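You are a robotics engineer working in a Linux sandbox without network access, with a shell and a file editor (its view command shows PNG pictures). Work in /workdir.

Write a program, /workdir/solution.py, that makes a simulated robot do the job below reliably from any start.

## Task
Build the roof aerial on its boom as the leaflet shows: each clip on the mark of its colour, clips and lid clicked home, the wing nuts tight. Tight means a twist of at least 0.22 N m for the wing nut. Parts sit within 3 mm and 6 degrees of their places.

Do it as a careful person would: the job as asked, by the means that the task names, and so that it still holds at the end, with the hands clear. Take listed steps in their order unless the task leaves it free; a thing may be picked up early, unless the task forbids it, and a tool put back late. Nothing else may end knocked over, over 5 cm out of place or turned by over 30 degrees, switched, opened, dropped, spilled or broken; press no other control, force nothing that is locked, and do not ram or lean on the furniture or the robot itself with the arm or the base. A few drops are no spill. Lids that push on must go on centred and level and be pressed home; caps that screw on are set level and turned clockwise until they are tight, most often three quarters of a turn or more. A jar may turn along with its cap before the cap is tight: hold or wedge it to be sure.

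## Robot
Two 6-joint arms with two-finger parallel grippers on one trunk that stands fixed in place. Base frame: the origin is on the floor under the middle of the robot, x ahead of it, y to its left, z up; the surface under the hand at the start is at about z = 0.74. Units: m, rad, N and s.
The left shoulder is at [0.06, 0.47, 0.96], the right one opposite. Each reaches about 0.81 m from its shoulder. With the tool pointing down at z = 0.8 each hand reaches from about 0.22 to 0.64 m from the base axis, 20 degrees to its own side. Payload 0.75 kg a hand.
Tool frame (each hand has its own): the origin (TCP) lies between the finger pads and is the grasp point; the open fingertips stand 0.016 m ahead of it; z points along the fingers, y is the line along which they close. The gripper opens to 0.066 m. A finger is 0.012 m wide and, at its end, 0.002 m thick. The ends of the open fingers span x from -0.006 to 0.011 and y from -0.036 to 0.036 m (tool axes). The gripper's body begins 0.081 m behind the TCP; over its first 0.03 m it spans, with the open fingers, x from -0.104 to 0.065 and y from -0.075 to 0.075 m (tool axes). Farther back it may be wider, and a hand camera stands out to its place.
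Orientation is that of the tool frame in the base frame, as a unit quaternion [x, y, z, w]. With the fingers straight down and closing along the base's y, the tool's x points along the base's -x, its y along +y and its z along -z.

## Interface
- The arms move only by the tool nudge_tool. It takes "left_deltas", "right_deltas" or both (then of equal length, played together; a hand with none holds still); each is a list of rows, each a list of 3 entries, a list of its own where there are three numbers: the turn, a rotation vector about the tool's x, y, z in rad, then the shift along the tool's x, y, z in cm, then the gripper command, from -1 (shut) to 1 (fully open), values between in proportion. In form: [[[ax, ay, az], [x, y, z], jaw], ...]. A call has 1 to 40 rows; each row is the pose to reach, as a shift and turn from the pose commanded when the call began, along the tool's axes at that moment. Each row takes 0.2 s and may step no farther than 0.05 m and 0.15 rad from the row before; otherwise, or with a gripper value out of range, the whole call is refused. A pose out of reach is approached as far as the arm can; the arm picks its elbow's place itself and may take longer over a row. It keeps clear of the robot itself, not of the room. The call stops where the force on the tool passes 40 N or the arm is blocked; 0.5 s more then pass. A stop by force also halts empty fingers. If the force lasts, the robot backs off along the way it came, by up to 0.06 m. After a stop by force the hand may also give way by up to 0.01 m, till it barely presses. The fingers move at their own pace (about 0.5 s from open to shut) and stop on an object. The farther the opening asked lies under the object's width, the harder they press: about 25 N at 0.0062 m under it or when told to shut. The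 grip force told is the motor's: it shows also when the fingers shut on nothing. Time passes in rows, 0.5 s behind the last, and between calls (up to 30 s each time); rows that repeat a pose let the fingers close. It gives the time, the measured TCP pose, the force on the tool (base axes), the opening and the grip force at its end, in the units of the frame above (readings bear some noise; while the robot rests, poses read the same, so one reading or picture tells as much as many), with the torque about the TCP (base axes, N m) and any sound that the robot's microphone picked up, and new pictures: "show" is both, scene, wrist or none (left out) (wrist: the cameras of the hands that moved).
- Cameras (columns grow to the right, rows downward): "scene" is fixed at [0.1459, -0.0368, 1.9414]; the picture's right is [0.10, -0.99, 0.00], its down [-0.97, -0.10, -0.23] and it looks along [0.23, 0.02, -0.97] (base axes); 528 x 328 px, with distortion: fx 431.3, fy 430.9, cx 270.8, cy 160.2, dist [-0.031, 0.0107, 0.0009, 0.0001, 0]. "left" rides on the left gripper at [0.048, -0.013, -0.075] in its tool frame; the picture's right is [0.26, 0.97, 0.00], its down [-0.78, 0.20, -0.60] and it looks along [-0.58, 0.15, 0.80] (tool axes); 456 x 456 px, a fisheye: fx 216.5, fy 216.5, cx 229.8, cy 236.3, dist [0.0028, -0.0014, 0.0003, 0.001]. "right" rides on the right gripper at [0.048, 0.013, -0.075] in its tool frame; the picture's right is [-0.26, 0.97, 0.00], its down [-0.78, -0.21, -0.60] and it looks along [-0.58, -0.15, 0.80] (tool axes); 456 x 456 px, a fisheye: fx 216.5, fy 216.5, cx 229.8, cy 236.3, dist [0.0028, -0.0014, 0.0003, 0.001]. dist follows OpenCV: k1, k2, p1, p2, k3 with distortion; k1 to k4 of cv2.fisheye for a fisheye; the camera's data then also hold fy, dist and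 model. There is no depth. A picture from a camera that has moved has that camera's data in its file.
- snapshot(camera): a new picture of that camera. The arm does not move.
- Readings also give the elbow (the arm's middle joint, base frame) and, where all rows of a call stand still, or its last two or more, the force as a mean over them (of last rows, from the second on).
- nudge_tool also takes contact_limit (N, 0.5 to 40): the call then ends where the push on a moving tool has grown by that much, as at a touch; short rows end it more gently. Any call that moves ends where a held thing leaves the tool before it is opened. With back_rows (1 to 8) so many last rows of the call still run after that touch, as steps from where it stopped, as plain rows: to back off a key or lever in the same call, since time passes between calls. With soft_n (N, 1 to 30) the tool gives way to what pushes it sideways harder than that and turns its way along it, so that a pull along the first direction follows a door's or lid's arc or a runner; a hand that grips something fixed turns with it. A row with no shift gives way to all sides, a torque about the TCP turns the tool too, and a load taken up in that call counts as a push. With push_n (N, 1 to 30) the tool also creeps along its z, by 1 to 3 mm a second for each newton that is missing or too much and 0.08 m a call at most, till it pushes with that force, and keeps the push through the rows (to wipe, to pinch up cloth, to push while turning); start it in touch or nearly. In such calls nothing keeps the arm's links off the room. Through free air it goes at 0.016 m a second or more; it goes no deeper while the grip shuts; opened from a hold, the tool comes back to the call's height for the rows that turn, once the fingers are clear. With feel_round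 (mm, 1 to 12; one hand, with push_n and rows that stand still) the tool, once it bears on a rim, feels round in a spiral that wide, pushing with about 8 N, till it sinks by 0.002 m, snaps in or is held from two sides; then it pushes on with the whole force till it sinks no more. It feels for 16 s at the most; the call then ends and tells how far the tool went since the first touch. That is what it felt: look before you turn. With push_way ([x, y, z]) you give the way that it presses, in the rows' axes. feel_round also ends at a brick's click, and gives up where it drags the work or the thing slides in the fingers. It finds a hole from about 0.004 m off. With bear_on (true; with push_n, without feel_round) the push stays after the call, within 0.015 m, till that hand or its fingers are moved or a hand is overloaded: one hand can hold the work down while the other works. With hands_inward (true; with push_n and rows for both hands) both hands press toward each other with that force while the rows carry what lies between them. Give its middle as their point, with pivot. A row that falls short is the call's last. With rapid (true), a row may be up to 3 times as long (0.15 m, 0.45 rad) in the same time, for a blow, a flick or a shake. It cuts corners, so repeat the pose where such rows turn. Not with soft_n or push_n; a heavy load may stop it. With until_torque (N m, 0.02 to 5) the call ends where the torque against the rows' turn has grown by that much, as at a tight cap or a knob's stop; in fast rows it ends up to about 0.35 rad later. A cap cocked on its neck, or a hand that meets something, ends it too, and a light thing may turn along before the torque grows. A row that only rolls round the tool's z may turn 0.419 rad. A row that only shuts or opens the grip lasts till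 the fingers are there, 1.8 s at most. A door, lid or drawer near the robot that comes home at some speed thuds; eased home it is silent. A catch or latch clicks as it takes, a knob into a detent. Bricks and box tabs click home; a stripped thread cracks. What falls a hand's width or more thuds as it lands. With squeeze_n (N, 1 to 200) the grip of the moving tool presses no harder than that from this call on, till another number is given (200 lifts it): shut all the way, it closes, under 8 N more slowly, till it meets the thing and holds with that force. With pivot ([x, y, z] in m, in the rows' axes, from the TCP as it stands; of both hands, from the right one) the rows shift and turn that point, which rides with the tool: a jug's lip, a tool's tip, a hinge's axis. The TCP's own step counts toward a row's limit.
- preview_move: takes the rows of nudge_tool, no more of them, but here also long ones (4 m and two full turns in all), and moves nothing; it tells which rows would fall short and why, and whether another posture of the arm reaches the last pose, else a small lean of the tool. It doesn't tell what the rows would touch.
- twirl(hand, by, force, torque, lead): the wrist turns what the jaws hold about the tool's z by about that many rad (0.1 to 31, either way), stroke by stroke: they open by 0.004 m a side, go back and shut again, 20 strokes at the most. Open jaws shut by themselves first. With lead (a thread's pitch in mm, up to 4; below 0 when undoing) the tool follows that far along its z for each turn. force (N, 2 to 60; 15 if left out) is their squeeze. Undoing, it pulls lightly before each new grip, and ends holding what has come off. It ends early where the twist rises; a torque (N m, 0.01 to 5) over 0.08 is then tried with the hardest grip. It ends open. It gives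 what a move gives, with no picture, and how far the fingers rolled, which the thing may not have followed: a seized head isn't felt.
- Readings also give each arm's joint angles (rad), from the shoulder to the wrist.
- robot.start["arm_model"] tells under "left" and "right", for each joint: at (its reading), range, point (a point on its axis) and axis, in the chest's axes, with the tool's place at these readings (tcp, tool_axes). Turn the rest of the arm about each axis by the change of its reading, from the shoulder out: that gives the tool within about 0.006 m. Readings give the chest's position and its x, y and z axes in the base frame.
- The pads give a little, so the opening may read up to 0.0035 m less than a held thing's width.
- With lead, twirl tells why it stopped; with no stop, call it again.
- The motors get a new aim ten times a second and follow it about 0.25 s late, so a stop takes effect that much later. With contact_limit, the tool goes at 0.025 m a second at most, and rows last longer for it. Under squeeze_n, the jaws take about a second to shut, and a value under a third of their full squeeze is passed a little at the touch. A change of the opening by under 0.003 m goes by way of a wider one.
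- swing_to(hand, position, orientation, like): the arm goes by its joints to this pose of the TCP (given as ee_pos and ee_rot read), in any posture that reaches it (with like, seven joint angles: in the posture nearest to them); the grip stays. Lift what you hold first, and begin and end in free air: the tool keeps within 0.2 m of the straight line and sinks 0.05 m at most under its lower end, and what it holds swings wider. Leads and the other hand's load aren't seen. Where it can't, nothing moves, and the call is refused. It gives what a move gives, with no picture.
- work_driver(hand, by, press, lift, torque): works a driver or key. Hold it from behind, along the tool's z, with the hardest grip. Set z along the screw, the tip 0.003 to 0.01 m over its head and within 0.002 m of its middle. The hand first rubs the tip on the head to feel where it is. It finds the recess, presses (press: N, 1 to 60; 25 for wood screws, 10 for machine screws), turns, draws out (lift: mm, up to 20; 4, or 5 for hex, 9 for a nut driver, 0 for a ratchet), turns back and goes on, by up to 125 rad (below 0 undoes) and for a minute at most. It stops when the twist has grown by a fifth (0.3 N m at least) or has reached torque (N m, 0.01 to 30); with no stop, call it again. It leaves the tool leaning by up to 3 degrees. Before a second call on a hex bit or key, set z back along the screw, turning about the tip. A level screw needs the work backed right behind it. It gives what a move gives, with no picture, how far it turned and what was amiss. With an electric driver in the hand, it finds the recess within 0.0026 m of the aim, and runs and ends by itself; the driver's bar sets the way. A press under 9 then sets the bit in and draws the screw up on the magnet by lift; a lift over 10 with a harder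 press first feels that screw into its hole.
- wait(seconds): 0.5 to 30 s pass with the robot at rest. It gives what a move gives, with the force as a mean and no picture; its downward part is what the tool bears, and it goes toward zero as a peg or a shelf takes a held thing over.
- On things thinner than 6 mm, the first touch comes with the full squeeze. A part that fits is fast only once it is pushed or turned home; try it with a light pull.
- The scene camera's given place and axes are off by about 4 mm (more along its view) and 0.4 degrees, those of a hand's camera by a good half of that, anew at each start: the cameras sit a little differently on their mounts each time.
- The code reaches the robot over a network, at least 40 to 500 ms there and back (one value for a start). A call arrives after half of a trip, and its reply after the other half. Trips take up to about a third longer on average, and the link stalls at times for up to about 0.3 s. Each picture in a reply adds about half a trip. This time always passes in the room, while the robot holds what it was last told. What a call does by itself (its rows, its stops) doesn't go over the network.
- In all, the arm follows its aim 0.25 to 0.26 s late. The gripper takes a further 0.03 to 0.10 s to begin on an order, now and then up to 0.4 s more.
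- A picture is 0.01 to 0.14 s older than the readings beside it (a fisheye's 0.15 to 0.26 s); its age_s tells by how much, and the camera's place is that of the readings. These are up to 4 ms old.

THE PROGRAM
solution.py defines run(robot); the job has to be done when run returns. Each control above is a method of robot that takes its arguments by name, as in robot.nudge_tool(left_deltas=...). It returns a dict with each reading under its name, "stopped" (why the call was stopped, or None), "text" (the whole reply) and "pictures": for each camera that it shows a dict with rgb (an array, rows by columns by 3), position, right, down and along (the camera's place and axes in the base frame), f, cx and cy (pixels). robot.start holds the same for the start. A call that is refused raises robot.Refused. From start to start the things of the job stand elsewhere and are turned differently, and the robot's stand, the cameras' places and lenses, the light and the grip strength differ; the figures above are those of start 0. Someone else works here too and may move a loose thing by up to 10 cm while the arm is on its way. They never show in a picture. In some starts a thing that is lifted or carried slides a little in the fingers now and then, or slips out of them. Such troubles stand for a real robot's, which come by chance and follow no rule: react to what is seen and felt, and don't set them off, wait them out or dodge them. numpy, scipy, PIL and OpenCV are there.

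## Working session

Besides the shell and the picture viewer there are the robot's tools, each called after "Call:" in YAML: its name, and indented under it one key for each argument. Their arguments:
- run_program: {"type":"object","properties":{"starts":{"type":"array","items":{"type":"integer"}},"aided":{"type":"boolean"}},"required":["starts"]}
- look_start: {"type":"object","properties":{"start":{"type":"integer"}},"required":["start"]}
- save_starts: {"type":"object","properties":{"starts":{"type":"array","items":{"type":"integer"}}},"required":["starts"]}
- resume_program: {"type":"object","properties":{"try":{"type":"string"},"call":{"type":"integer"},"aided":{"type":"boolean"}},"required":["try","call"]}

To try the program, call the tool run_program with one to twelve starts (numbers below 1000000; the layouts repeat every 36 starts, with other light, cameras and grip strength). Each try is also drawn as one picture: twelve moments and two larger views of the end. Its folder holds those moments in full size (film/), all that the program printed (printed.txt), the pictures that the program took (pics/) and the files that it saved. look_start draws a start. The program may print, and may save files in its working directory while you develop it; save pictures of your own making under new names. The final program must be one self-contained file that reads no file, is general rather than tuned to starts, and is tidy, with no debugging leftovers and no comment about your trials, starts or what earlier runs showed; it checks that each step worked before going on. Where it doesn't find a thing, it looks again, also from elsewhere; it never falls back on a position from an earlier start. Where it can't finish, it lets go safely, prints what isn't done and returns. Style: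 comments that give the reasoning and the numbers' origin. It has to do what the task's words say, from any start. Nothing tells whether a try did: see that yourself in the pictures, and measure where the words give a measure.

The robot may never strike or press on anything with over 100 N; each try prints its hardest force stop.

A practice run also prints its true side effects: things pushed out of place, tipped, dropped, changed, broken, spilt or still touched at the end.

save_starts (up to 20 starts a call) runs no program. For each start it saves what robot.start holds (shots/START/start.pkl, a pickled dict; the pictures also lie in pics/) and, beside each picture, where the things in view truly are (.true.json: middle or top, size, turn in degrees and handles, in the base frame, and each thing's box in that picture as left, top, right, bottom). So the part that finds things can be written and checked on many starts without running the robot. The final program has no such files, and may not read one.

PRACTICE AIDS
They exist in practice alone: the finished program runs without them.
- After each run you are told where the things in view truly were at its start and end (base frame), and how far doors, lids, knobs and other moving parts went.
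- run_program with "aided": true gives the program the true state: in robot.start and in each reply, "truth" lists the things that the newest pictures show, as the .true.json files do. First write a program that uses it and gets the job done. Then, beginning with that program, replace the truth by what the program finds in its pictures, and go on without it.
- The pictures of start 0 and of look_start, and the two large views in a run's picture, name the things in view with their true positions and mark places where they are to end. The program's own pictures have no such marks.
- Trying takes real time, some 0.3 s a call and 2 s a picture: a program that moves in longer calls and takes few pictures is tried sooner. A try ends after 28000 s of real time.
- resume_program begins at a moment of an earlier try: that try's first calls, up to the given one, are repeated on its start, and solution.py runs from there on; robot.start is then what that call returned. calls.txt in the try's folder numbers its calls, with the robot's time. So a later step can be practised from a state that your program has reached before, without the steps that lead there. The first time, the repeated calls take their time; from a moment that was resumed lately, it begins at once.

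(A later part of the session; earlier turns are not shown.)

```bash
cd /workdir && ls && wc -l src/*.py dev/*.py
```

```text
dev
pics
runs
shots
solution.py
src
start0
tmp
   335 src/10_geometry.py
   241 src/20_pictures.py
   123 src/30_belief.py
   165 src/40_arm.py
   221 src/50_room.py
   131 src/55_parts.py
   215 src/60_plan.py
   382 src/70_job.py
    41 dev/ba1.py
    52 dev/ba2.py
    49 dev/cam.py
    29 dev/col.py
     9 dev/col2.py
    25 dev/e1.py
    40 dev/e2.py
    42 dev/e3.py
    49 dev/e4.py
     7 dev/ed.py
    43 dev/ev.py
    40 dev/fing.py
   159 dev/geo.py
    15 dev/j1.py
    13 dev/j2.py
     9 dev/j3.py
    26 dev/k1.py
    23 dev/k2.py
    12 dev/k3.py
    22 dev/k4.py
    17 dev/lay.py
    90 dev/lib0.py
    30 dev/logwrap.py
    13 dev/ov.py
     9 dev/plot.py
    17 dev/recon.py
    30 dev/reg.py
    25 dev/reg2.py
    25 dev/rp.py
    67 dev/sim.py
    25 dev/t1.py
     8 dev/t2.py
    13 dev/t3.py
    18 dev/t4.py
    12 dev/t5.py
     9 dev/t6.py
    13 dev/t7.py
    16 dev/t8.py
    51 dev/trace.py
    10 dev/v1.py
    19 dev/v2.py
    10 dev/v3.py
    14 dev/x1.py
     6 dev/x2.py
    14 dev/x3.py
    18 dev/x4.py
     6 dev/x5.py
    35 dev/x6.py
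    17 dev/x7.py
    59 dev/xa.py
  3214 total
```

```bash
cd /workdir && cat src/00*.py src/10_geometry.py src/20_pictures.py 2>/dev/null
```

```text
"""Builds the roof aerial on its boom, in the order of the leaflet.

The arms' own readings are some degrees off, while the pegs and studs allow about a
millimetre. So everything is measured by the hand cameras: a solid model of each part
is fitted to the edges in the pictures, and one Kalman filter keeps the parts' poses
together with the errors of the arms. A part that cannot be taken to its seat with
one grip is set down on a bare patch of the table and taken anew, by either hand.

Poses are 4 x 4 matrices. Lengths are in metres, except in the drawings of the parts.
"""
import collections
import contextlib
import functools
import itertools

import cv2
import numpy as np
from scipy.spatial.transform import Rotation

MM = 0.001
DEGREE = np.pi / 180
TABLE = 0.74


# ---------------------------------------------------------------- poses

inv = np.linalg.inv
norm = np.linalg.norm


def pose(shift=(0, 0, 0), turn=(0, 0, 0)):
    matrix = np.eye(4)
    matrix[:3, :3] = cv2.Rodrigues(np.array(turn, float))[0]
    matrix[:3, 3] = shift
    return matrix


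def about_z(angle):
    return pose(turn=(0, 0, angle))


def raised(matrix, height):
    return pose((0, 0, height)) @ matrix


def apply(matrix, points):
    return points @ matrix[:3, :3].T + matrix[:3, 3]


def apart(first, second):
    return norm(first[:2, 3] - second[:2, 3])


def nudged(matrix, step):
    """The pose moved by a step (shift, then rotation vector) in its own axes."""
    return matrix @ pose(step[:3], step[3:])


def step_between(first, second):
    matrix = inv(first) @ second
    return np.r_[matrix[:3, 3], Rotation.from_matrix(matrix[:3, :3]).as_rotvec()]


def adjoint(matrix):
    """Converts a small step in the pose's own axes into one in the outer frame."""
    axes, origin = matrix[:3, :3], matrix[:3, 3]
    return np.block([[axes, np.cross(origin, axes.T).T], [np.zeros((3, 3)), axes]])


def doubt(millimetres, degrees):
    """Standard deviations of a pose, along and about its own axes."""
    return np.r_[np.ones(3) * millimetres * MM, np.ones(3) * degrees * DEGREE]


FINGERS_DOWN = pose(turn=(0, np.pi, 0))


# ---------------------------------------------------------------- solids

def loft(first, second, paint):
    """A convex solid between two outlines with equally many corners, given in mm."""
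    return np.array(first, float) * MM, np.array(second, float) * MM, paint


def prism(outline, axis, low, high, paint):
    outline = np.array(outline, float)
    return loft(np.insert(outline, axis, low, 1), np.insert(outline, axis, high, 1), paint)


def rectangle(x0, x1, y0, y1, z):
    return [(x0, y0, z), (x1, y0, z), (x1, y1, z), (x0, y1, z)]


def box(x0, x1, y0, y1, z0, z1, paint):
    return loft(rectangle(x0, x1, y0, y1, z0), rectangle(x0, x1, y0, y1, z1), paint)


def rod(start, end, radius, paint):
    along = np.subtract(end, start) / norm(np.subtract(end, start))
    across = np.cross(along, (0, 1, 0) if abs(along[2]) > 0.9 else (0, 0, 1))
    angles = np.arange(16)[:, None] * np.pi / 8
    ring = radius * (np.cos(angles) * across + np.sin(angles) * np.cross(along, across))
    return loft(start + ring, end + ring, paint)


def hole(y, z, radius):
    return rod((0, y, z - 0.1), (0, y, z + 0.02), radius, 'hole')


class Shape:
    """Convex solids, kept as planes (to cast rays) and as edges (to fit pictures)."""

    def __init__(self, solids):
        self.solids = solids
        normals, offsets, starts, ends, faces, firsts = [], [], [], [], [], [0]
        for low, high, _ in solids:
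            count, i = len(low), np.arange(len(low))
            low_next, high_next = np.roll(low, -1, 0), np.roll(high, -1, 0)
            normal = np.vstack([np.cross(low_next - high, high_next - low),
                                np.cross(low[1] - low[0], low[2] - low[0]),
                                np.cross(high[1] - high[0], high[2] - high[0])])
            on_face = np.vstack([(low + high + low_next + high_next) / 4, low[0], high[0]])
            outward = np.sign(((on_face - (low + high).mean(0) / 2) * normal).sum(1))
            normal *= (outward / norm(normal, axis=1))[:, None]
            normals.append(normal)
            offsets.append((normal * on_face).sum(1))
            starts += [low, low, high]
            ends += [high, low_next, high_next]
            faces += [firsts[-1] + np.c_[i, other]
                      for other in ((i - 1) % count, i * 0 + count, i * 0 + count + 1)]
            firsts.append(firsts[-1] + count + 2)
        self.normals, self.offsets = np.vstack(normals), np.concatenate(offsets)
        self.starts, self.ends, self.faces = np.vstack(starts), np.vstack(ends), np.vstack(faces)
        self.firsts = firsts[:-1]
        self.owners = np.repeat(np.arange(len(solids)), np.diff(firsts))
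        self.paints = np.array([solid[2] for solid in solids])
        self.low, self.high = self.starts.min(0), self.starts.max(0)

    def cast(self, origin, rays):
        """The rays that come near: their numbers, and the range, paint and normal they hit."""
        with np.errstate(all='ignore'):
            near, far = np.sort([(self.low - origin) / rays, (self.high - origin) / rays], axis=0)
            chosen = np.flatnonzero(np.maximum(near.max(1), 0) < far.min(1))
            slope = rays[chosen] @ self.normals.T
            ranges = (self.offsets - self.normals @ origin) / slope
        entries = np.where(slope < 0, ranges, -np.inf)
        enter = np.maximum.reduceat(entries, self.firsts, 1)
        leave = np.minimum.reduceat(np.where(slope >= 0, ranges, np.inf), self.firsts, 1)
        enter = np.where((enter < leave) & (enter > 0), enter, np.inf)
        solid = enter.argmin(1)
        face = np.where(self.owners == solid[:, None], entries, -np.inf).argmax(1)
        return chosen, enter.min(1), self.paints[solid], self.normals[face]

    def edges(self, eye):
        """Points, 0.5 mm apart, on the edges facing the eye; their steps; which are creases."""
        facing = (self.normals @ eye > self.offsets)[self.faces]
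        creased = self.normals[self.faces].prod(1).sum(1) < 0.9
        span = self.ends - self.starts
        shown = (facing.sum(1) == 1) | facing.all(1) & creased
        counts = np.round(norm(span, axis=1) / (0.5 * MM)).astype(int) * shown
        edge = np.repeat(np.arange(len(span)), counts)
        along = np.arange(len(edge)) - (np.cumsum(counts) - counts)[edge] + 0.5
        steps = span[edge] / counts[edge, None]
        return self.starts[edge] + steps * along[:, None], steps, creased[edge]


# ---------------------------------------------------------------- the kit
# Drawings in mm, measured in close pictures. Each part is drawn the way it sits on the
# boom: x across the boom, y along it toward the studs, z up from the part's foot. The
# polished rods are drawn as thin as they look, for their flanks mirror the table.

COLOURS = ('red', 'orange', 'yellow', 'green', 'blue', 'purple', 'white')
MARKS = {'black': 60, **{colour: -44 * i for i, colour in enumerate(COLOURS)}}
STUD_TOPS = {264: 75, 180: 75, 122: 66}
SIDES = (1, -1)


def boom_solids():
    solids = [box(-9, 9, -280, 280, 30, 48, 'alloy')]
    solids += [box(-9, 9, s * 280, s * 282, 30, 48, 'black') for s in SIDES]
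    solids += [rod((0, y, 47), (0, y, top), 2.8, 'steel') for y, top in STUD_TOPS.items()]
    for colour, y in MARKS.items():
        solids += [box(s * 3.5, s * 9.1, y - 6, y + 6, 40, 48.1, colour) for s in SIDES]
        solids.append(hole(y, 48, 2))
    return solids


def cradle_solids():
    posts = ((-292, -276), (-161, -147), (88, 102), (262, 292))
    return [box(-22, 22, -292, 292, 0, 10, 'wood')] + [
        box(-18, 18, y0, y1, 10, 42, 'wood') for y0, y1 in posts]


def legs(half_length, paint):
    return [box(s * 9.3, s * 14.4, -half_length, half_length, 0, 12, paint) for s in SIDES]


def director_solids(colour):
    reach = 92 - 4 * COLOURS.index(colour)
    return legs(8, colour) + [box(-14.4, 14.4, -8, 8, 12, 27, colour),
                              rod((-reach, 0, 20.5), (reach, 0, 20.5), 3.3, 'chrome')]


def dipole_solids():
    solids = legs(15, 'black') + [box(-25, 25, -20, 20, 12, 24.5, 'black'),
                                  box(-16, 16, -11, 11, 24, 25.6, 'board')]
    for s in SIDES:
        bend = [(s * (104.5 + 14 * np.sin(a)), s * 14 * np.cos(a), 18.5)
                for a in np.linspace(0, np.pi, 6)]
        course = [(-s * 104.5, s * 14, 18.5)] + bend
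        solids += [rod(a, b, 2.2, 'chrome') for a, b in itertools.pairwise(course)]
        solids += [box(s * 21.4, s * 25, -20, 20, 24, 36, 'black'),
                   box(-25, 25, s * 16.4, s * 20, 24, 36, 'black')]
    return solids


def lid_solids():
    return [box(-25, 25, -20, 20, 6.3, 14.6, 'grey'), box(-21, 21, -16, 16, 0, 6.3, 'grey'),
            rod((0, 0, 14), (0, 0, 25), 4.5, 'chrome')]


def saddle_solids():
    solids = [box(-16, 16, -6, 6, 0, 5.7, 'black')]
    for s in SIDES:
        half = [(s * y, z) for y, z in ((6, 0), (55, 0), (55, 16), (20, 16), (6, 5.7))]
        solids += [prism(half, 0, -16, 16, 'black'), hole(s * 42, 16, 3.2)]
    return solids


def strap_solids():
    solids = [box(-13, 13, -9.1, 9.1, 12, 15, 'brass')]
    for s in SIDES:
        slope = [(s * y, z) for y, z in ((9.1, 15), (20.3, 3), (19.3, 0), (8.1, 12))]
        solids += [prism(slope, 0, -13, 13, 'brass'), hole(s * 42, 3, 3.2),
                   box(-13, 13, s * 19.3, s * 55, 0, 3, 'brass')]
    return solids


def reflector_solids():
    return legs(13, 'black') + [box(-14.4, 14.4, -13, 13, 12, 18, 'black'),
                                box(-150, 150, -13, 13, 18, 21, 'alloy'), hole(0, 21, 3.3)]


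def nut_solids():
    wing = ((5.9, 2.1), (16.5, 10.5), (16.6, 19.1), (14.1, 21.8), (9, 20.3), (5.9, 11.4))
    return [rod((0, 0, 0), (0, 0, 10), 7.6, 'steel'), hole(0, 10, 3)] + [
        prism([(s * y, z) for y, z in wing], 0, -2, 2, 'steel') for s in SIDES]


def finger_solids(opening, sections, paint):
    """Both fingers in the tool frame; a section's y counts outward from the pad."""
    solids = []
    for s in SIDES:
        pad = opening / MM / 2
        outlines = [rectangle(x0, x1, s * (pad + y0), s * (pad + y1), z)
                    for x0, x1, y0, y1, z in sections]
        solids += [loft(a, b, paint) for a, b in itertools.pairwise(outlines)]
    return solids


# The tapered ends as the camera sees them, and a slightly larger cover of the whole finger.
FINGER_ENDS = ((-1.8, 8.2, 0, 2, 15.7), (-21.6, 19.2, 5.5, 26.1, -40))
FINGER_COVER = ((-2.6, 9, -0.6, 2.8, 16.5), (-23, 20.5, 3.5, 27, -40), (-23, 33, 4, 34, -50),
                (-23, 33, 4, 34, -81))


# ---------------------------------------------------------------- arm geometry
# From robot.start["arm_model"]: waist, shoulder and elbow, then a wrist whose three axes
# meet. The left arm counts its rolls the other way round.

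HANDS = {'left': -1, 'right': 1}
UPPER_ARM, FOREARM, HAND_LENGTH = (0.06, 0, 0.30), 0.30, 0.1995
ELBOW_STRAIGHT = np.arctan2(UPPER_ARM[0], UPPER_ARM[2])


def shoulder(hand):
    return np.array([0.06, -0.47 * HANDS[hand], 0.96])


def joint_axes(hand):
    roll, pitch = (0, 0, HANDS[hand]), (0, 1, 0)
    return np.array([roll, pitch, pitch, roll, pitch, roll])


def joint_frames(hand, angles):
    """The frame of each joint; the last one is the tool's."""
    still = (0, 0, 0)
    links = (shoulder(hand), still, UPPER_ARM, (0, 0, FOREARM), still, (0, 0, HAND_LENGTH))
    steps = map(pose, links, joint_axes(hand) * angles[:, None])
    return list(itertools.accumulate(steps, np.matmul))


def tool_pose(hand, angles):
    return joint_frames(hand, angles)[-1]


def joint_twists(hand, angles):
    """Columns: the step that a turn of each joint gives the tool, in the base frame."""
    return np.transpose([adjoint(frame)[:, 3:] @ axis for frame, axis
                         in zip(joint_frames(hand, angles), joint_axes(hand))])


def joint_angles(hand, poses):
    """Elbow-up angles for one tool pose or an array of them; NaN beyond the reach."""
    side, upper = HANDS[hand], norm(UPPER_ARM)
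    wrist = poses[..., :3, 3] - HAND_LENGTH * poses[..., :3, 2] - shoulder(hand)
    x, y, z = np.moveaxis(wrist, -1, 0)
    cosine = (x * x + y * y + z * z - upper ** 2 - FOREARM ** 2) / (2 * upper * FOREARM)
    bend = np.arccos(np.where(abs(cosine) < 1, cosine, np.nan))
    waist = np.arctan2(y, x)
    lean = (np.arctan2(np.hypot(x, y), z)
            - np.arctan2(FOREARM * np.sin(bend), upper + FOREARM * np.cos(bend)))

    def mix(angle, first, second):
        cos, sin = np.cos(angle)[..., None], np.sin(angle)[..., None]
        return cos * first + sin * second, cos * second - sin * first

    # The rows of the tool's orientation as seen from the forearm.
    outward, row_y = mix(waist, poses[..., 0, :3], poses[..., 1, :3])
    row_z, row_x = mix(lean + bend, poses[..., 2, :3], outward)
    return np.stack([side * waist, lean - ELBOW_STRAIGHT, bend + ELBOW_STRAIGHT,
                     side * np.arctan2(row_y[..., 2], row_x[..., 2]),
                     np.arccos(np.clip(row_z[..., 2], -1, 1)),
                     side * np.arctan2(row_z[..., 1], -row_z[..., 0])], -1)


def joint_loads(angles):
    """The arm's own weight on each joint, as about 1 with the arm stretched out."""
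    slope = angles[1] + angles[2]
    hand = np.sin(slope + angles[4])
    elbow = np.sin(slope) + 0.2 * hand
    return np.array([0, (1.8 * np.sin(angles[1] + ELBOW_STRAIGHT) + elbow) / 2.3, elbow,
                     0, hand, 0])


# ---------------------------------------------------------------- pictures
# A pixel's tone is (brightness, red against blue, green against both), in logarithms and
# counted from the table's tone, which takes out the light and the camera's colour cast.
# Each paint has its middle tone and its spread, sampled under many lights.

PAINTS = {
    'table': ((-0.1, 0.02, 0), (0.9, 0.17, 0.07)),
    'red': ((-0.3, 0.62, -0.43), (1.5, 0.55, 0.22)),
    'orange': ((0, 0.92, 0.07), (1.3, 0.52, 0.17)),
    'yellow': ((0.1, 0.80, 0.46), (1.3, 0.75, 0.26)),
    'green': ((-0.3, -0.58, 0.56), (1.4, 0.45, 0.30)),
    'blue': ((-0.3, -1.35, -0.09), (1.4, 0.55, 0.22)),
    'purple': ((-0.1, -0.70, -0.49), (1.4, 0.42, 0.27)),
    'white': ((0.6, -0.38, 0.01), (0.65, 0.20, 0.10)),
    'alloy': ((0.75, -0.50, 0), (0.65, 0.25, 0.10)),
    'chrome': ((0.6, -0.45, 0), (0.7, 0.25, 0.10)),
    'grey': ((0.3, -0.48, 0), (0.5, 0.20, 0.10)),
    'steel': ((0.2, -0.42, 0), (0.7, 0.25, 0.10)),
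    'black': ((-0.8, -0.42, -0.01), (0.85, 0.27, 0.12)),
    'board': ((-0.5, -0.60, 0.36), (1.0, 0.35, 0.22)),
    'brass': ((0.15, 0.10, 0.21), (0.8, 0.42, 0.11)),
}
MIRRORS = ('alloy', 'brass')
WOOD_HUE = (0.51, 0.01)
IMAGE_CIRCLE = 230


def sample(image, pixels, how=cv2.INTER_LINEAR):
    return cv2.remap(image, pixels.astype(np.float32), None, how)


def cast(scene, rays):
    """Range, paint and normal of what camera rays hit among (shape, pose) pairs."""
    ranges = np.full(len(rays), np.inf)
    paints = np.full(len(rays), '', 'U8')
    normals = np.zeros((len(rays), 3))
    for shape, place in scene:
        chosen, reach, paint, normal = shape.cast(inv(place)[:3, 3], rays @ place[:3, :3])
        nearer = reach < ranges[chosen]
        chosen = chosen[nearer]
        ranges[chosen], paints[chosen] = reach[nearer], paint[nearer]
        normals[chosen] = normal[nearer] @ place[:3, :3].T
    return ranges, paints, normals


class View:
    """One picture of a hand's fisheye camera, with the readings that go with it."""

    def __init__(self, arm, picture):
        self.arm, self.angles, self.opening = arm, arm.angles, arm.opening
        self.focal = np.float32([picture['f'], picture['fy']])
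        self.centre = np.float32([picture['cx'], picture['cy']])
        self.bulge = np.float32([*picture['dist'][::-1], 1])
        self.rgb = cv2.GaussianBlur(picture['rgb'].astype(np.float32), (0, 0), 0.6)
        self.fingers = Shape(finger_solids(self.opening, FINGER_COVER, 'finger'))
        red, green, blue = cv2.split(np.log(self.rgb + 8))
        self.raw = cv2.merge([(red + green + blue) / 3, red - blue, green - (red + blue) / 2])
        arm.wood_hues.append(self.middle_tone(WOOD_HUE, (0.22, 0.12))[1:])

    def middle_tone(self, hue, spread):
        alike = (abs(self.raw[..., 1:] - hue) < spread).all(2)
        return np.median(self.raw[alike | ~alike.any()], axis=0)

    def tones(self):
        # The hue is pooled over the camera's pictures, as a tan wall may fill a single one.
        hue = np.median(self.arm.wood_hues, axis=0)
        return self.raw - np.r_[self.middle_tone(hue, (0.1, 0.04))[0], hue]

    def unhidden(self):
        """1 for the pixels that look past the fingers, else 0; cast at every fourth."""
        rows, columns = np.mgrid[2:self.rgb.shape[0]:4, 2:self.rgb.shape[1]:4]
        pixels = np.c_[columns.ravel(), rows.ravel()]
        ranges, _, _ = cast([(self.fingers, inv(self.arm.camera.local))], self.rays(pixels))
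        free = np.float32(np.isinf(ranges) & self.shows(pixels)).reshape(rows.shape)
        return cv2.resize(cv2.erode(free, None), self.rgb.shape[1::-1])

    def project(self, points):
        x, y, z = np.moveaxis(points, -1, 0)
        radius = np.hypot(x, y) + 1e-12
        angle = np.arctan2(radius, z)
        scale = angle * np.polyval(self.bulge, angle * angle) / radius
        return points[..., :2] * scale[..., None] * self.focal + self.centre

    def rays(self, pixels):
        flat = (pixels - self.centre) / self.focal
        angle = radius = norm(flat, axis=1) + 1e-12
        for _ in range(3):
            angle = radius / np.polyval(self.bulge, angle * angle)
        return np.c_[flat * (np.sin(angle) / radius)[:, None], np.cos(angle)]

    def shows(self, pixels):
        inside = ((pixels > 4) & (pixels < np.array(self.rgb.shape[1::-1]) - 5)).all(-1)
        return inside & (norm(pixels - self.centre, axis=-1) < IMAGE_CIRCLE)

    def likeness(self, paint):
        """From 0 to 1 for each pixel: how much it looks like the paint."""
        middle, spread = np.float32(PAINTS[paint])
        return 1 / (1 + (((self.tones - middle) / spread) ** 2 @ np.ones(3, np.float32)) ** 2)


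class Outline:
    """Points on those edges of a shape that a view should show, with the paint each side."""

    def __init__(self, view, shape, place, others):
        self.view = view
        points, steps, sharp = shape.edges(inv(place)[:3, 3])
        pixels = view.project(apply(place, points))
        along = view.project(apply(place, points + steps)) - pixels
        length = norm(along, axis=1) + 1e-9
        # A point every 2.5 pixels: nearer ones would only repeat each other.
        kept = (np.diff(np.cumsum(np.r_[0, length]) // 2.5) > 0) & view.shows(pixels)
        points, pixels, sharp = points[kept], pixels[kept], sharp[kept]
        across = (along / length[:, None])[kept, ::-1] * (1, -1)
        seen = apply(place, points)
        depth = norm(seen, axis=1)
        rays = np.vstack([seen / depth[:, None], view.rays(pixels - across),
                          view.rays(pixels + across)])
        ranges, paints, normals = cast([(shape, place)] + others, rays)
        ranges, paints = ranges.reshape(3, -1), paints.reshape(3, -1)[1:]
        normals = normals.reshape(3, -1, 3)[1:]
        hidden = ((ranges[0] < depth - 0.4 * MM) | (ranges.min(0) < depth - 6 * MM)
                  | (paints == 'finger').any(0))
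        # The cradle looks like the table, and so do the metal flanks that mirror it.
        paints[(paints == 'wood') | np.isin(paints, MIRRORS) & (normals @ place[:3, 2] < 0.3)] = ''
        creased = (normals.prod(0).sum(1) < 0.9) & ~np.isin(paints[0], ('', 'chrome'))
        kept = ~hidden & ((paints[0] != paints[1]) | creased)
        self.points, self.across, self.paints = points[kept], across[kept], paints[:, kept]
        # How wide a polished rod looks depends on the light, so its flanks count little.
        self.worth = np.where((self.paints == 'chrome').any(0) & ~sharp[kept], 0.08, 1)

    def pixels(self, place):
        return self.view.project(apply(place, self.points))

    def flow(self, place):
        """How each point moves in the picture for each component of a step of the shape."""
        moved = [self.pixels(nudged(place, 1e-6 * unit)) for unit in np.eye(6)]
        return np.stack(moved - self.pixels(place), -1) * 1e6

    def contrast(self, pixels, blur):
        """For each row of pixel places: how well the paints change there as drawn."""
        score, total = np.zeros(len(pixels)), 1e-9
        paints = sorted(PAINTS.keys() & set(self.paints.ravel()))
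        for paint, worth in itertools.product(paints, np.unique(self.worth)):
            side = (self.paints[1] == paint) * 1 - (self.paints[0] == paint)
            chosen = np.flatnonzero(side * (self.worth == worth))
            if len(chosen):
                # By the root of their number, so that small marks count beside long edges.
                weight = np.sqrt(worth * len(chosen))
                chosen = chosen[::len(chosen) // 100 + 1]
                image = cv2.GaussianBlur(self.view.likeness(paint), (0, 0), 0.7 * blur)
                inward = (self.across * side[:, None])[chosen] * (blur + 0.5)
                score += weight * (sample(image, pixels[:, chosen] + inward)
                                   - sample(image, pixels[:, chosen] - inward)).mean(1)
                total += weight
        return score / total

    def gaps(self, place, spread):
        """How far across each point the likeliest edge lies, and how strong that is."""
        offsets = np.arange(-np.ceil(2 * spread) - 1, np.ceil(2 * spread) + 1.1, 0.5)
        line = self.pixels(place)[:, None] + self.across[:, None] * offsets[:, None]
        along = self.across[:, None, ::-1] * (1, -1)
        profile = sum(sample(self.view.rgb, line + k * along, cv2.INTER_CUBIC) for k in (-1, 0, 1))
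        slope = norm(profile[:, 2:] - profile[:, :-2], axis=2) / 3
        before, here, after, offsets = slope[:, :-2], slope[:, 1:-1], slope[:, 2:], offsets[2:-2]
        peaks = np.where((here >= before) & (here >= after), here, 0)
        best = (np.minimum(peaks, 30) * np.exp(-0.5 * (offsets / spread) ** 2)).argmax(1)
        rows = np.arange(len(best))
        before, here, after = before[rows, best], peaks[rows, best], after[rows, best]
        summit = np.clip((before - after) / np.minimum(before - 2 * here + after, -1e-6), -1, 1)
        return offsets[best] + 0.25 * summit, here


def match_paints(outline, place, covariance):
    """Searches the likely poses, from coarse to fine, for the one whose paints fit best."""
    chance = np.random.default_rng(0)
    flow, stiffness = outline.flow(place), inv(covariance)
    best, spread = np.zeros(6), covariance
    for _ in range(6):
        sway = np.sqrt(np.einsum('nij,jk,nik->n', flow, spread, flow).mean())
        if sway < 1:
            break
        steps = best + chance.normal(size=(int(np.clip(200 * sway, 500, 5000)), 6)) @ (
            np.linalg.cholesky(spread).T)
        steps[0] = best
        turns = Rotation.from_rotvec(steps[:, 3:]).as_matrix()
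        points = outline.points @ turns.transpose(0, 2, 1) + steps[:, None, :3]
        score = outline.contrast(outline.view.project(apply(place, points)),
                                 np.clip(sway / 4, 1, 4))
        score *= np.exp(-0.01 * ((steps @ stiffness) * steps).sum(1))
        leaders = steps[np.argsort(-score)[:20]]
        best = leaders[0]
        spread = (leaders - best).T @ (leaders - best) / 40 + 0.02 * spread
    return nudged(place, best)


class Fit:
    """A shape's pose in the camera's frame, fitted to a view from an uncertain guess."""

    def __init__(self, view, shape, guess, covariance, others):
        self.support = self.contrast = 0
        outline = Outline(view, shape, guess, others)
        self.in_sight = len(outline.points) >= 15
        if not self.in_sight:
            return
        painted = np.isin(outline.paints, list(PAINTS)).any()
        place = match_paints(outline, guess, covariance) if painted else guess
        outline = Outline(view, shape, place, others)
        if len(outline.points) < 12:
            return
        stiffness = inv(covariance)
        for spread in (2, 1.5, 1, 1) if painted else (6, 4, 3, 2, 1.5, 1):
            gaps, strength = outline.gaps(place, spread)
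            slopes = np.einsum('ni,nij->nj', outline.across, outline.flow(place))
            step = step_between(guess, place)
            wanted = gaps + slopes @ step
            for _ in range(4):
                # Faint edges count less, and those far from the others' verdict hardly at all.
                weight = (np.minimum(strength / 12, 1) / (1 + (gaps / spread) ** 2) / spread) ** 2
                weight *= outline.worth
                self.information = slopes.T @ (slopes * weight[:, None])
                self.pull = slopes.T @ (weight * wanted)
                step = np.linalg.solve(self.information + stiffness, self.pull)
                gaps = wanted - slopes @ step
            place = nudged(guess, step)
        # The drawings are good to about 0.5 mm, which is over a pixel from close by.
        slack = max(1, 0.5 * MM * view.focal[0] / norm(place[:3, 3]))
        self.support = np.average((abs(gaps) < slack) & (strength > 5), weights=outline.worth)
        self.contrast = outline.contrast(outline.pixels(place)[None], 1)[0] if painted else 1
        self.outline, self.place, self.step = outline, place, step

    @property
    def score(self):
        return self.support + self.contrast

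    @property
    def good(self):
        return self.support > 0.5 and self.contrast > 0.1 and self.score > 0.8
```

```bash
cd /workdir && cat src/30_belief.py src/40_arm.py
```

```text
# ---------------------------------------------------------------- what is believed

class Belief:
    """A Kalman filter over the errors of both arms and the poses of all things."""

    def __init__(self):
        self.values, self.covariance = np.zeros(0), np.zeros((0, 0))

    def add(self, deviations):
        count = len(deviations)
        slot = slice(len(self.values), len(self.values) + count)
        self.values = np.pad(self.values, (0, count))
        self.covariance = np.pad(self.covariance, (0, count))
        self.fade(slot, deviations)
        return slot

    def fade(self, slot, deviations, kept=0.0):
        """Forgets what was learnt about some values, all of it or all but a share."""
        self.values[slot] *= kept
        self.covariance[slot] *= kept
        self.covariance[:, slot] *= kept
        self.loosen(slot, np.sqrt(1 - kept ** 2) * np.array(deviations))

    def loosen(self, slot, deviations):
        self.covariance[slot, slot] += np.diag(np.square(deviations))

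    def spread(self, slopes):
        return slopes @ self.covariance @ slopes.T

    def learn(self, slopes, fit, floor):
        """Takes in a fit, which is trusted no further than the floor however sharp it is."""
        spread = self.spread(slopes) + np.diag(floor ** 2)
        gain = self.covariance @ slopes.T @ inv(np.eye(6) + fit.information @ spread)
        self.values += gain @ fit.pull
        self.covariance -= gain @ fit.information @ (slopes @ self.covariance)
        self.covariance = (self.covariance + self.covariance.T) / 2


class Frame:
    """An uncertain pose that rides on another frame, on a hand or on the room (None)."""

    def __init__(self, belief):
        self.belief, self.slot = belief, belief.add(np.zeros(6))
        self.carrier, self.anchor = None, np.eye(4)

    def put(self, carrier, anchor, deviations):
        self.carrier, self.anchor = carrier, anchor
        self.belief.fade(self.slot, deviations)

    def loosen(self, deviations):
        self.belief.loosen(self.slot, deviations)

    @property
    def local(self):
        return nudged(self.anchor, self.belief.values[self.slot])

    @property
    def pose(self):
        return self.carrier.pose @ self.local if self.carrier else self.local

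    def slopes(self):
        """How the pose moves in the base frame with each value of the belief."""
        slopes = self.carrier.slopes() if self.carrier else np.zeros((6, len(self.belief.values)))
        slopes[:, self.slot] += adjoint(self.pose)
        return slopes


class TrueHand:
    """Where a hand truly is, given its joint readings and what is known of their errors."""

    # In rad for each joint, from pictures of known things: a fixed offset, bending under
    # the arm's weight, a rest that changes with the posture, and the encoders' steps.
    OFFSET = (0.015, 0.015, 0.015, 0.04, 0.04, 0.04)
    BENDING = (0, 0.01, 0.01, 0, 0.01, 0)
    WANDER = (0.001, 0.001, 0.0015, 0.003, 0.003, 0.003)
    ROUNDING = (0.0006,) * 6

    def __init__(self, belief, name, angles):
        self.belief, self.name, self.angles = belief, name, angles
        self.offset, self.bending = belief.add(self.OFFSET), belief.add(self.BENDING)
        self.wander, self.rounding = belief.add(self.WANDER), belief.add(self.ROUNDING)
        self.mount = Frame(belief)
        self.mount.put(None, pose(shoulder(name)), doubt(4, 0.3))

    def read(self, angles):
        travel = norm(angles - self.angles)
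        if travel > 0:
            self.belief.fade(self.wander, self.WANDER, kept=np.exp(-travel / 0.8))
            self.belief.fade(self.rounding, self.ROUNDING)
        self.angles = angles

    def errors(self, angles):
        values = self.belief.values
        return (values[self.offset] + values[self.bending] * joint_loads(angles)
                + values[self.wander] + values[self.rounding])

    @property
    def stand(self):
        return self.mount.pose @ inv(self.mount.anchor)

    def pose_at(self, angles):
        return self.stand @ tool_pose(self.name, angles + self.errors(angles))

    @property
    def pose(self):
        return self.pose_at(self.angles)

    def rough_angles(self, targets):
        return joint_angles(self.name, inv(self.stand) @ targets) - self.belief.values[self.offset]

    def angles_for(self, target):
        """The readings at which the hand truly has the target pose."""
        true = joint_angles(self.name, inv(self.stand) @ target)
        return true - self.errors(true - self.errors(true))

    def slopes(self):
        slopes = self.mount.slopes()
        twists = joint_twists(self.name, self.angles + self.errors(self.angles))
        slopes[:, self.offset] = slopes[:, self.wander] = slopes[:, self.rounding] = twists
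        slopes[:, self.bending] = twists * joint_loads(self.angles)
        return slopes


# ---------------------------------------------------------------- moving an arm

class Setback(Exception):
    """A step did not go as meant; the part is to be looked for and tried anew."""


WIDE_OPEN = 0.066
# For each joint, measured by small moves and pushes: by how much it misses a step as it
# breaks loose (rad), and how stiff it is (N m a rad).
SCATTER = np.array([1.5, 3.5, 3.5, 3, 3, 3]) / 1000
STIFFNESS = np.array([300, 340, 300, 80, 85, 20])


class Arm:
    """Moves one arm by its joints, making up for their sag and friction."""

    def __init__(self, robot, name, belief):
        self.robot, self.name = robot, name
        self.take_readings(robot.start)
        self.hand = TrueHand(belief, name, self.angles)
        self.ways = np.zeros(6)
        self.asked_opening = WIDE_OPEN
        self.held = self.grip = None
        self.clicked = False
        self.wood_hues = []
        picture = robot.start['pictures'][name]
        axes = np.transpose([picture['right'], picture['down'], picture['along']])
        told = pose(picture['position'], Rotation.from_matrix(axes).as_rotvec())
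        self.camera = Frame(belief)
        self.camera.put(self.hand, inv(tool_pose(name, self.angles)) @ told, doubt(1.5, 0.3))

    def take_readings(self, reply):
        # The third of the seven angles belongs to no joint.
        self.angles = np.delete(reply[self.name + '_joint angles'], 2)
        self.opening = reply[self.name + '_grip_width']
        self.force = np.array(reply[self.name + '_contact_force'])
        self.torque = np.array(reply[self.name + '_torque'])

    def aim(self, angles, ways):
        """The pose to command so that joints coming these ways stop at these angles.

        Measured by moving to and fro: each joint stops short by its friction, and the
        shoulder and the elbow also sag under their load (rad).
        """
        load = joint_loads(angles)[1]
        friction = np.array([0.0017, 0.004 + 0.016 * load, 0.0047, 0.0015, 0.0022, 0.0018])
        sag = np.array([0, 0.025 * load, 0.005, 0, 0, 0])
        return tool_pose(self.name, angles - sag + friction * ways)

    def course(self, waypoints, pace):
        """Commanded poses through joint waypoints, the first being the present one."""
        here = self.angles
        aims = [self.aim(here, self.ways)]
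        for goal in waypoints:
            # Under half a step of the encoders a joint is as near as it can be told.
            moving = abs(goal - here) > 0.0008
            goal = np.where(moving, goal, here)
            self.ways = np.where(moving, np.sign(goal - here), self.ways)
            fine = [self.aim(angles, self.ways) for angles in np.linspace(here, goal, 9)]
            steps = np.array([step_between(a, b) for a, b in itertools.pairwise(fine)])
            rows = 8 * max(norm(steps[:, :3], axis=1).max() / pace,
                           norm(steps[:, 3:], axis=1).max() / 0.135)
            if norm(step_between(aims[-1], fine[0])) > 0.002:
                aims.append(fine[0])
            aims += [self.aim(angles, self.ways)
                     for angles in np.linspace(here, goal, int(rows) + 2)[1:]]
            here = goal
        return aims

    def play(self, aims, **options):
        """Sends commanded poses as rows, 40 to a call, and gives why they stopped if they did."""
        jaw = 2 * self.asked_opening / WIDE_OPEN - 1
        for first in range(0, len(aims) - 1, 40):
            steps = [step_between(aims[first], aim) for aim in aims[first + 1:first + 41]]
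            rows = [[step[3:].tolist(), (step[:3] * 100).tolist(), jaw] for step in steps]
            try:
                reply = self.robot.nudge_tool(**{self.name + '_deltas': rows}, **options)
            except self.robot.Refused as reason:
                raise Setback(reason) from None
            self.take_readings(reply)
            self.hand.read(self.angles)
            self.clicked |= any(word in str(reply.get('heard')) for word in ('snap', 'click'))
            if reply['stopped']:
                self.ways = np.zeros(6)
                return reply['stopped']
        return None

    def follow(self, waypoints, pace=0.04):
        if np.isnan(waypoints).any():
            raise Setback('out of reach')
        aims = self.course(waypoints, pace)
        stopped = self.play(aims + aims[-1:])
        if self.shut_on_nothing:
            raise Setback('it slipped out of the fingers')
        if stopped:
            raise Setback(stopped)

    def line(self, start, target):
        """Joint waypoints, 15 mm apart at most, along a straight line of the true hand."""
        step = step_between(start, target)
        shares = np.linspace(0, 1, int(norm(step[:3]) / 0.015) + 2)[1:]
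        return [self.hand.angles_for(nudged(start, share * step)) for share in shares]

    def slide(self, target, pace=0.01):
        self.follow(self.line(self.hand.pose, target), pace)

    def levers(self):
        """Columns: how each joint shifts and turns the hand, in the base's axes."""
        return adjoint(pose(-self.hand.pose[:3, 3])) @ joint_twists(self.name, self.angles)

    def settle(self, target, within=doubt((0.9, 0.9, 2), 1.2)):
        """Goes straight to a pose in free air and corrects what the joints fell short by."""
        self.slide(target)
        for _ in range(8):
            miss = adjoint(pose(-target[:3, 3]) @ target) @ step_between(self.hand.pose, target)
            if norm(miss / within) < 1:
                break
            # Every joint that moves adds its scatter, so only those move that are worth it.
            choices = []
            for chosen in itertools.product((0, 1), repeat=6):
                levers = self.levers() * chosen / within[:, None]
                turns = np.linalg.lstsq(levers, miss / within, rcond=None)[0]
                left = np.hypot(norm(levers @ turns - miss / within), norm(levers * SCATTER))
                choices.append((left, turns))
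            self.follow([self.angles + min(choices[1:], key=lambda choice: choice[0])[1]])

    def bear_down(self, force):
        """Asks the joints, which yield like springs, for a further push straight down."""
        asked = self.angles - force * self.levers()[2] / STIFFNESS
        aims = [self.aim(angles, self.ways) for angles in (self.angles, asked, asked)]
        if stopped := self.play(aims):
            raise Setback(stopped)

    def lower(self, farthest):
        """Goes straight down till the hand trails its command by 5 mm, a push of some 4 N."""
        height = self.hand.pose[2, 3]
        for asked in np.arange(4 * MM, farthest, 4 * MM):
            self.slide(raised(self.hand.pose, -4 * MM))
            if self.hand.pose[2, 3] - (height - asked) > 5 * MM:
                break

    def roll(self, angle, pace, **options):
        """Turns the last joint alone, clockwise from above, and gives why it stopped if it did."""
        turns = np.linspace(0, angle, int(abs(angle) / pace) + 2)
        self.ways[5] = np.sign(angle) * HANDS[self.name]
        return self.play([about_z(turn) for turn in turns], **options)

    @property
    def rolled(self):
        return self.angles[5] * HANDS[self.name]

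    def set_opening(self, opening):
        self.asked_opening = float(np.clip(opening, 0, WIDE_OPEN))
        # A stop halts the fingers too, so the order is then given once more.
        if self.play([np.eye(4)] * 5):
            self.play([np.eye(4)] * 5)

    @property
    def shut_on_nothing(self):
        return self.opening < 1 * MM

    def view(self):
        return View(self, self.robot.snapshot(camera=self.name)['pictures'][self.name])
```

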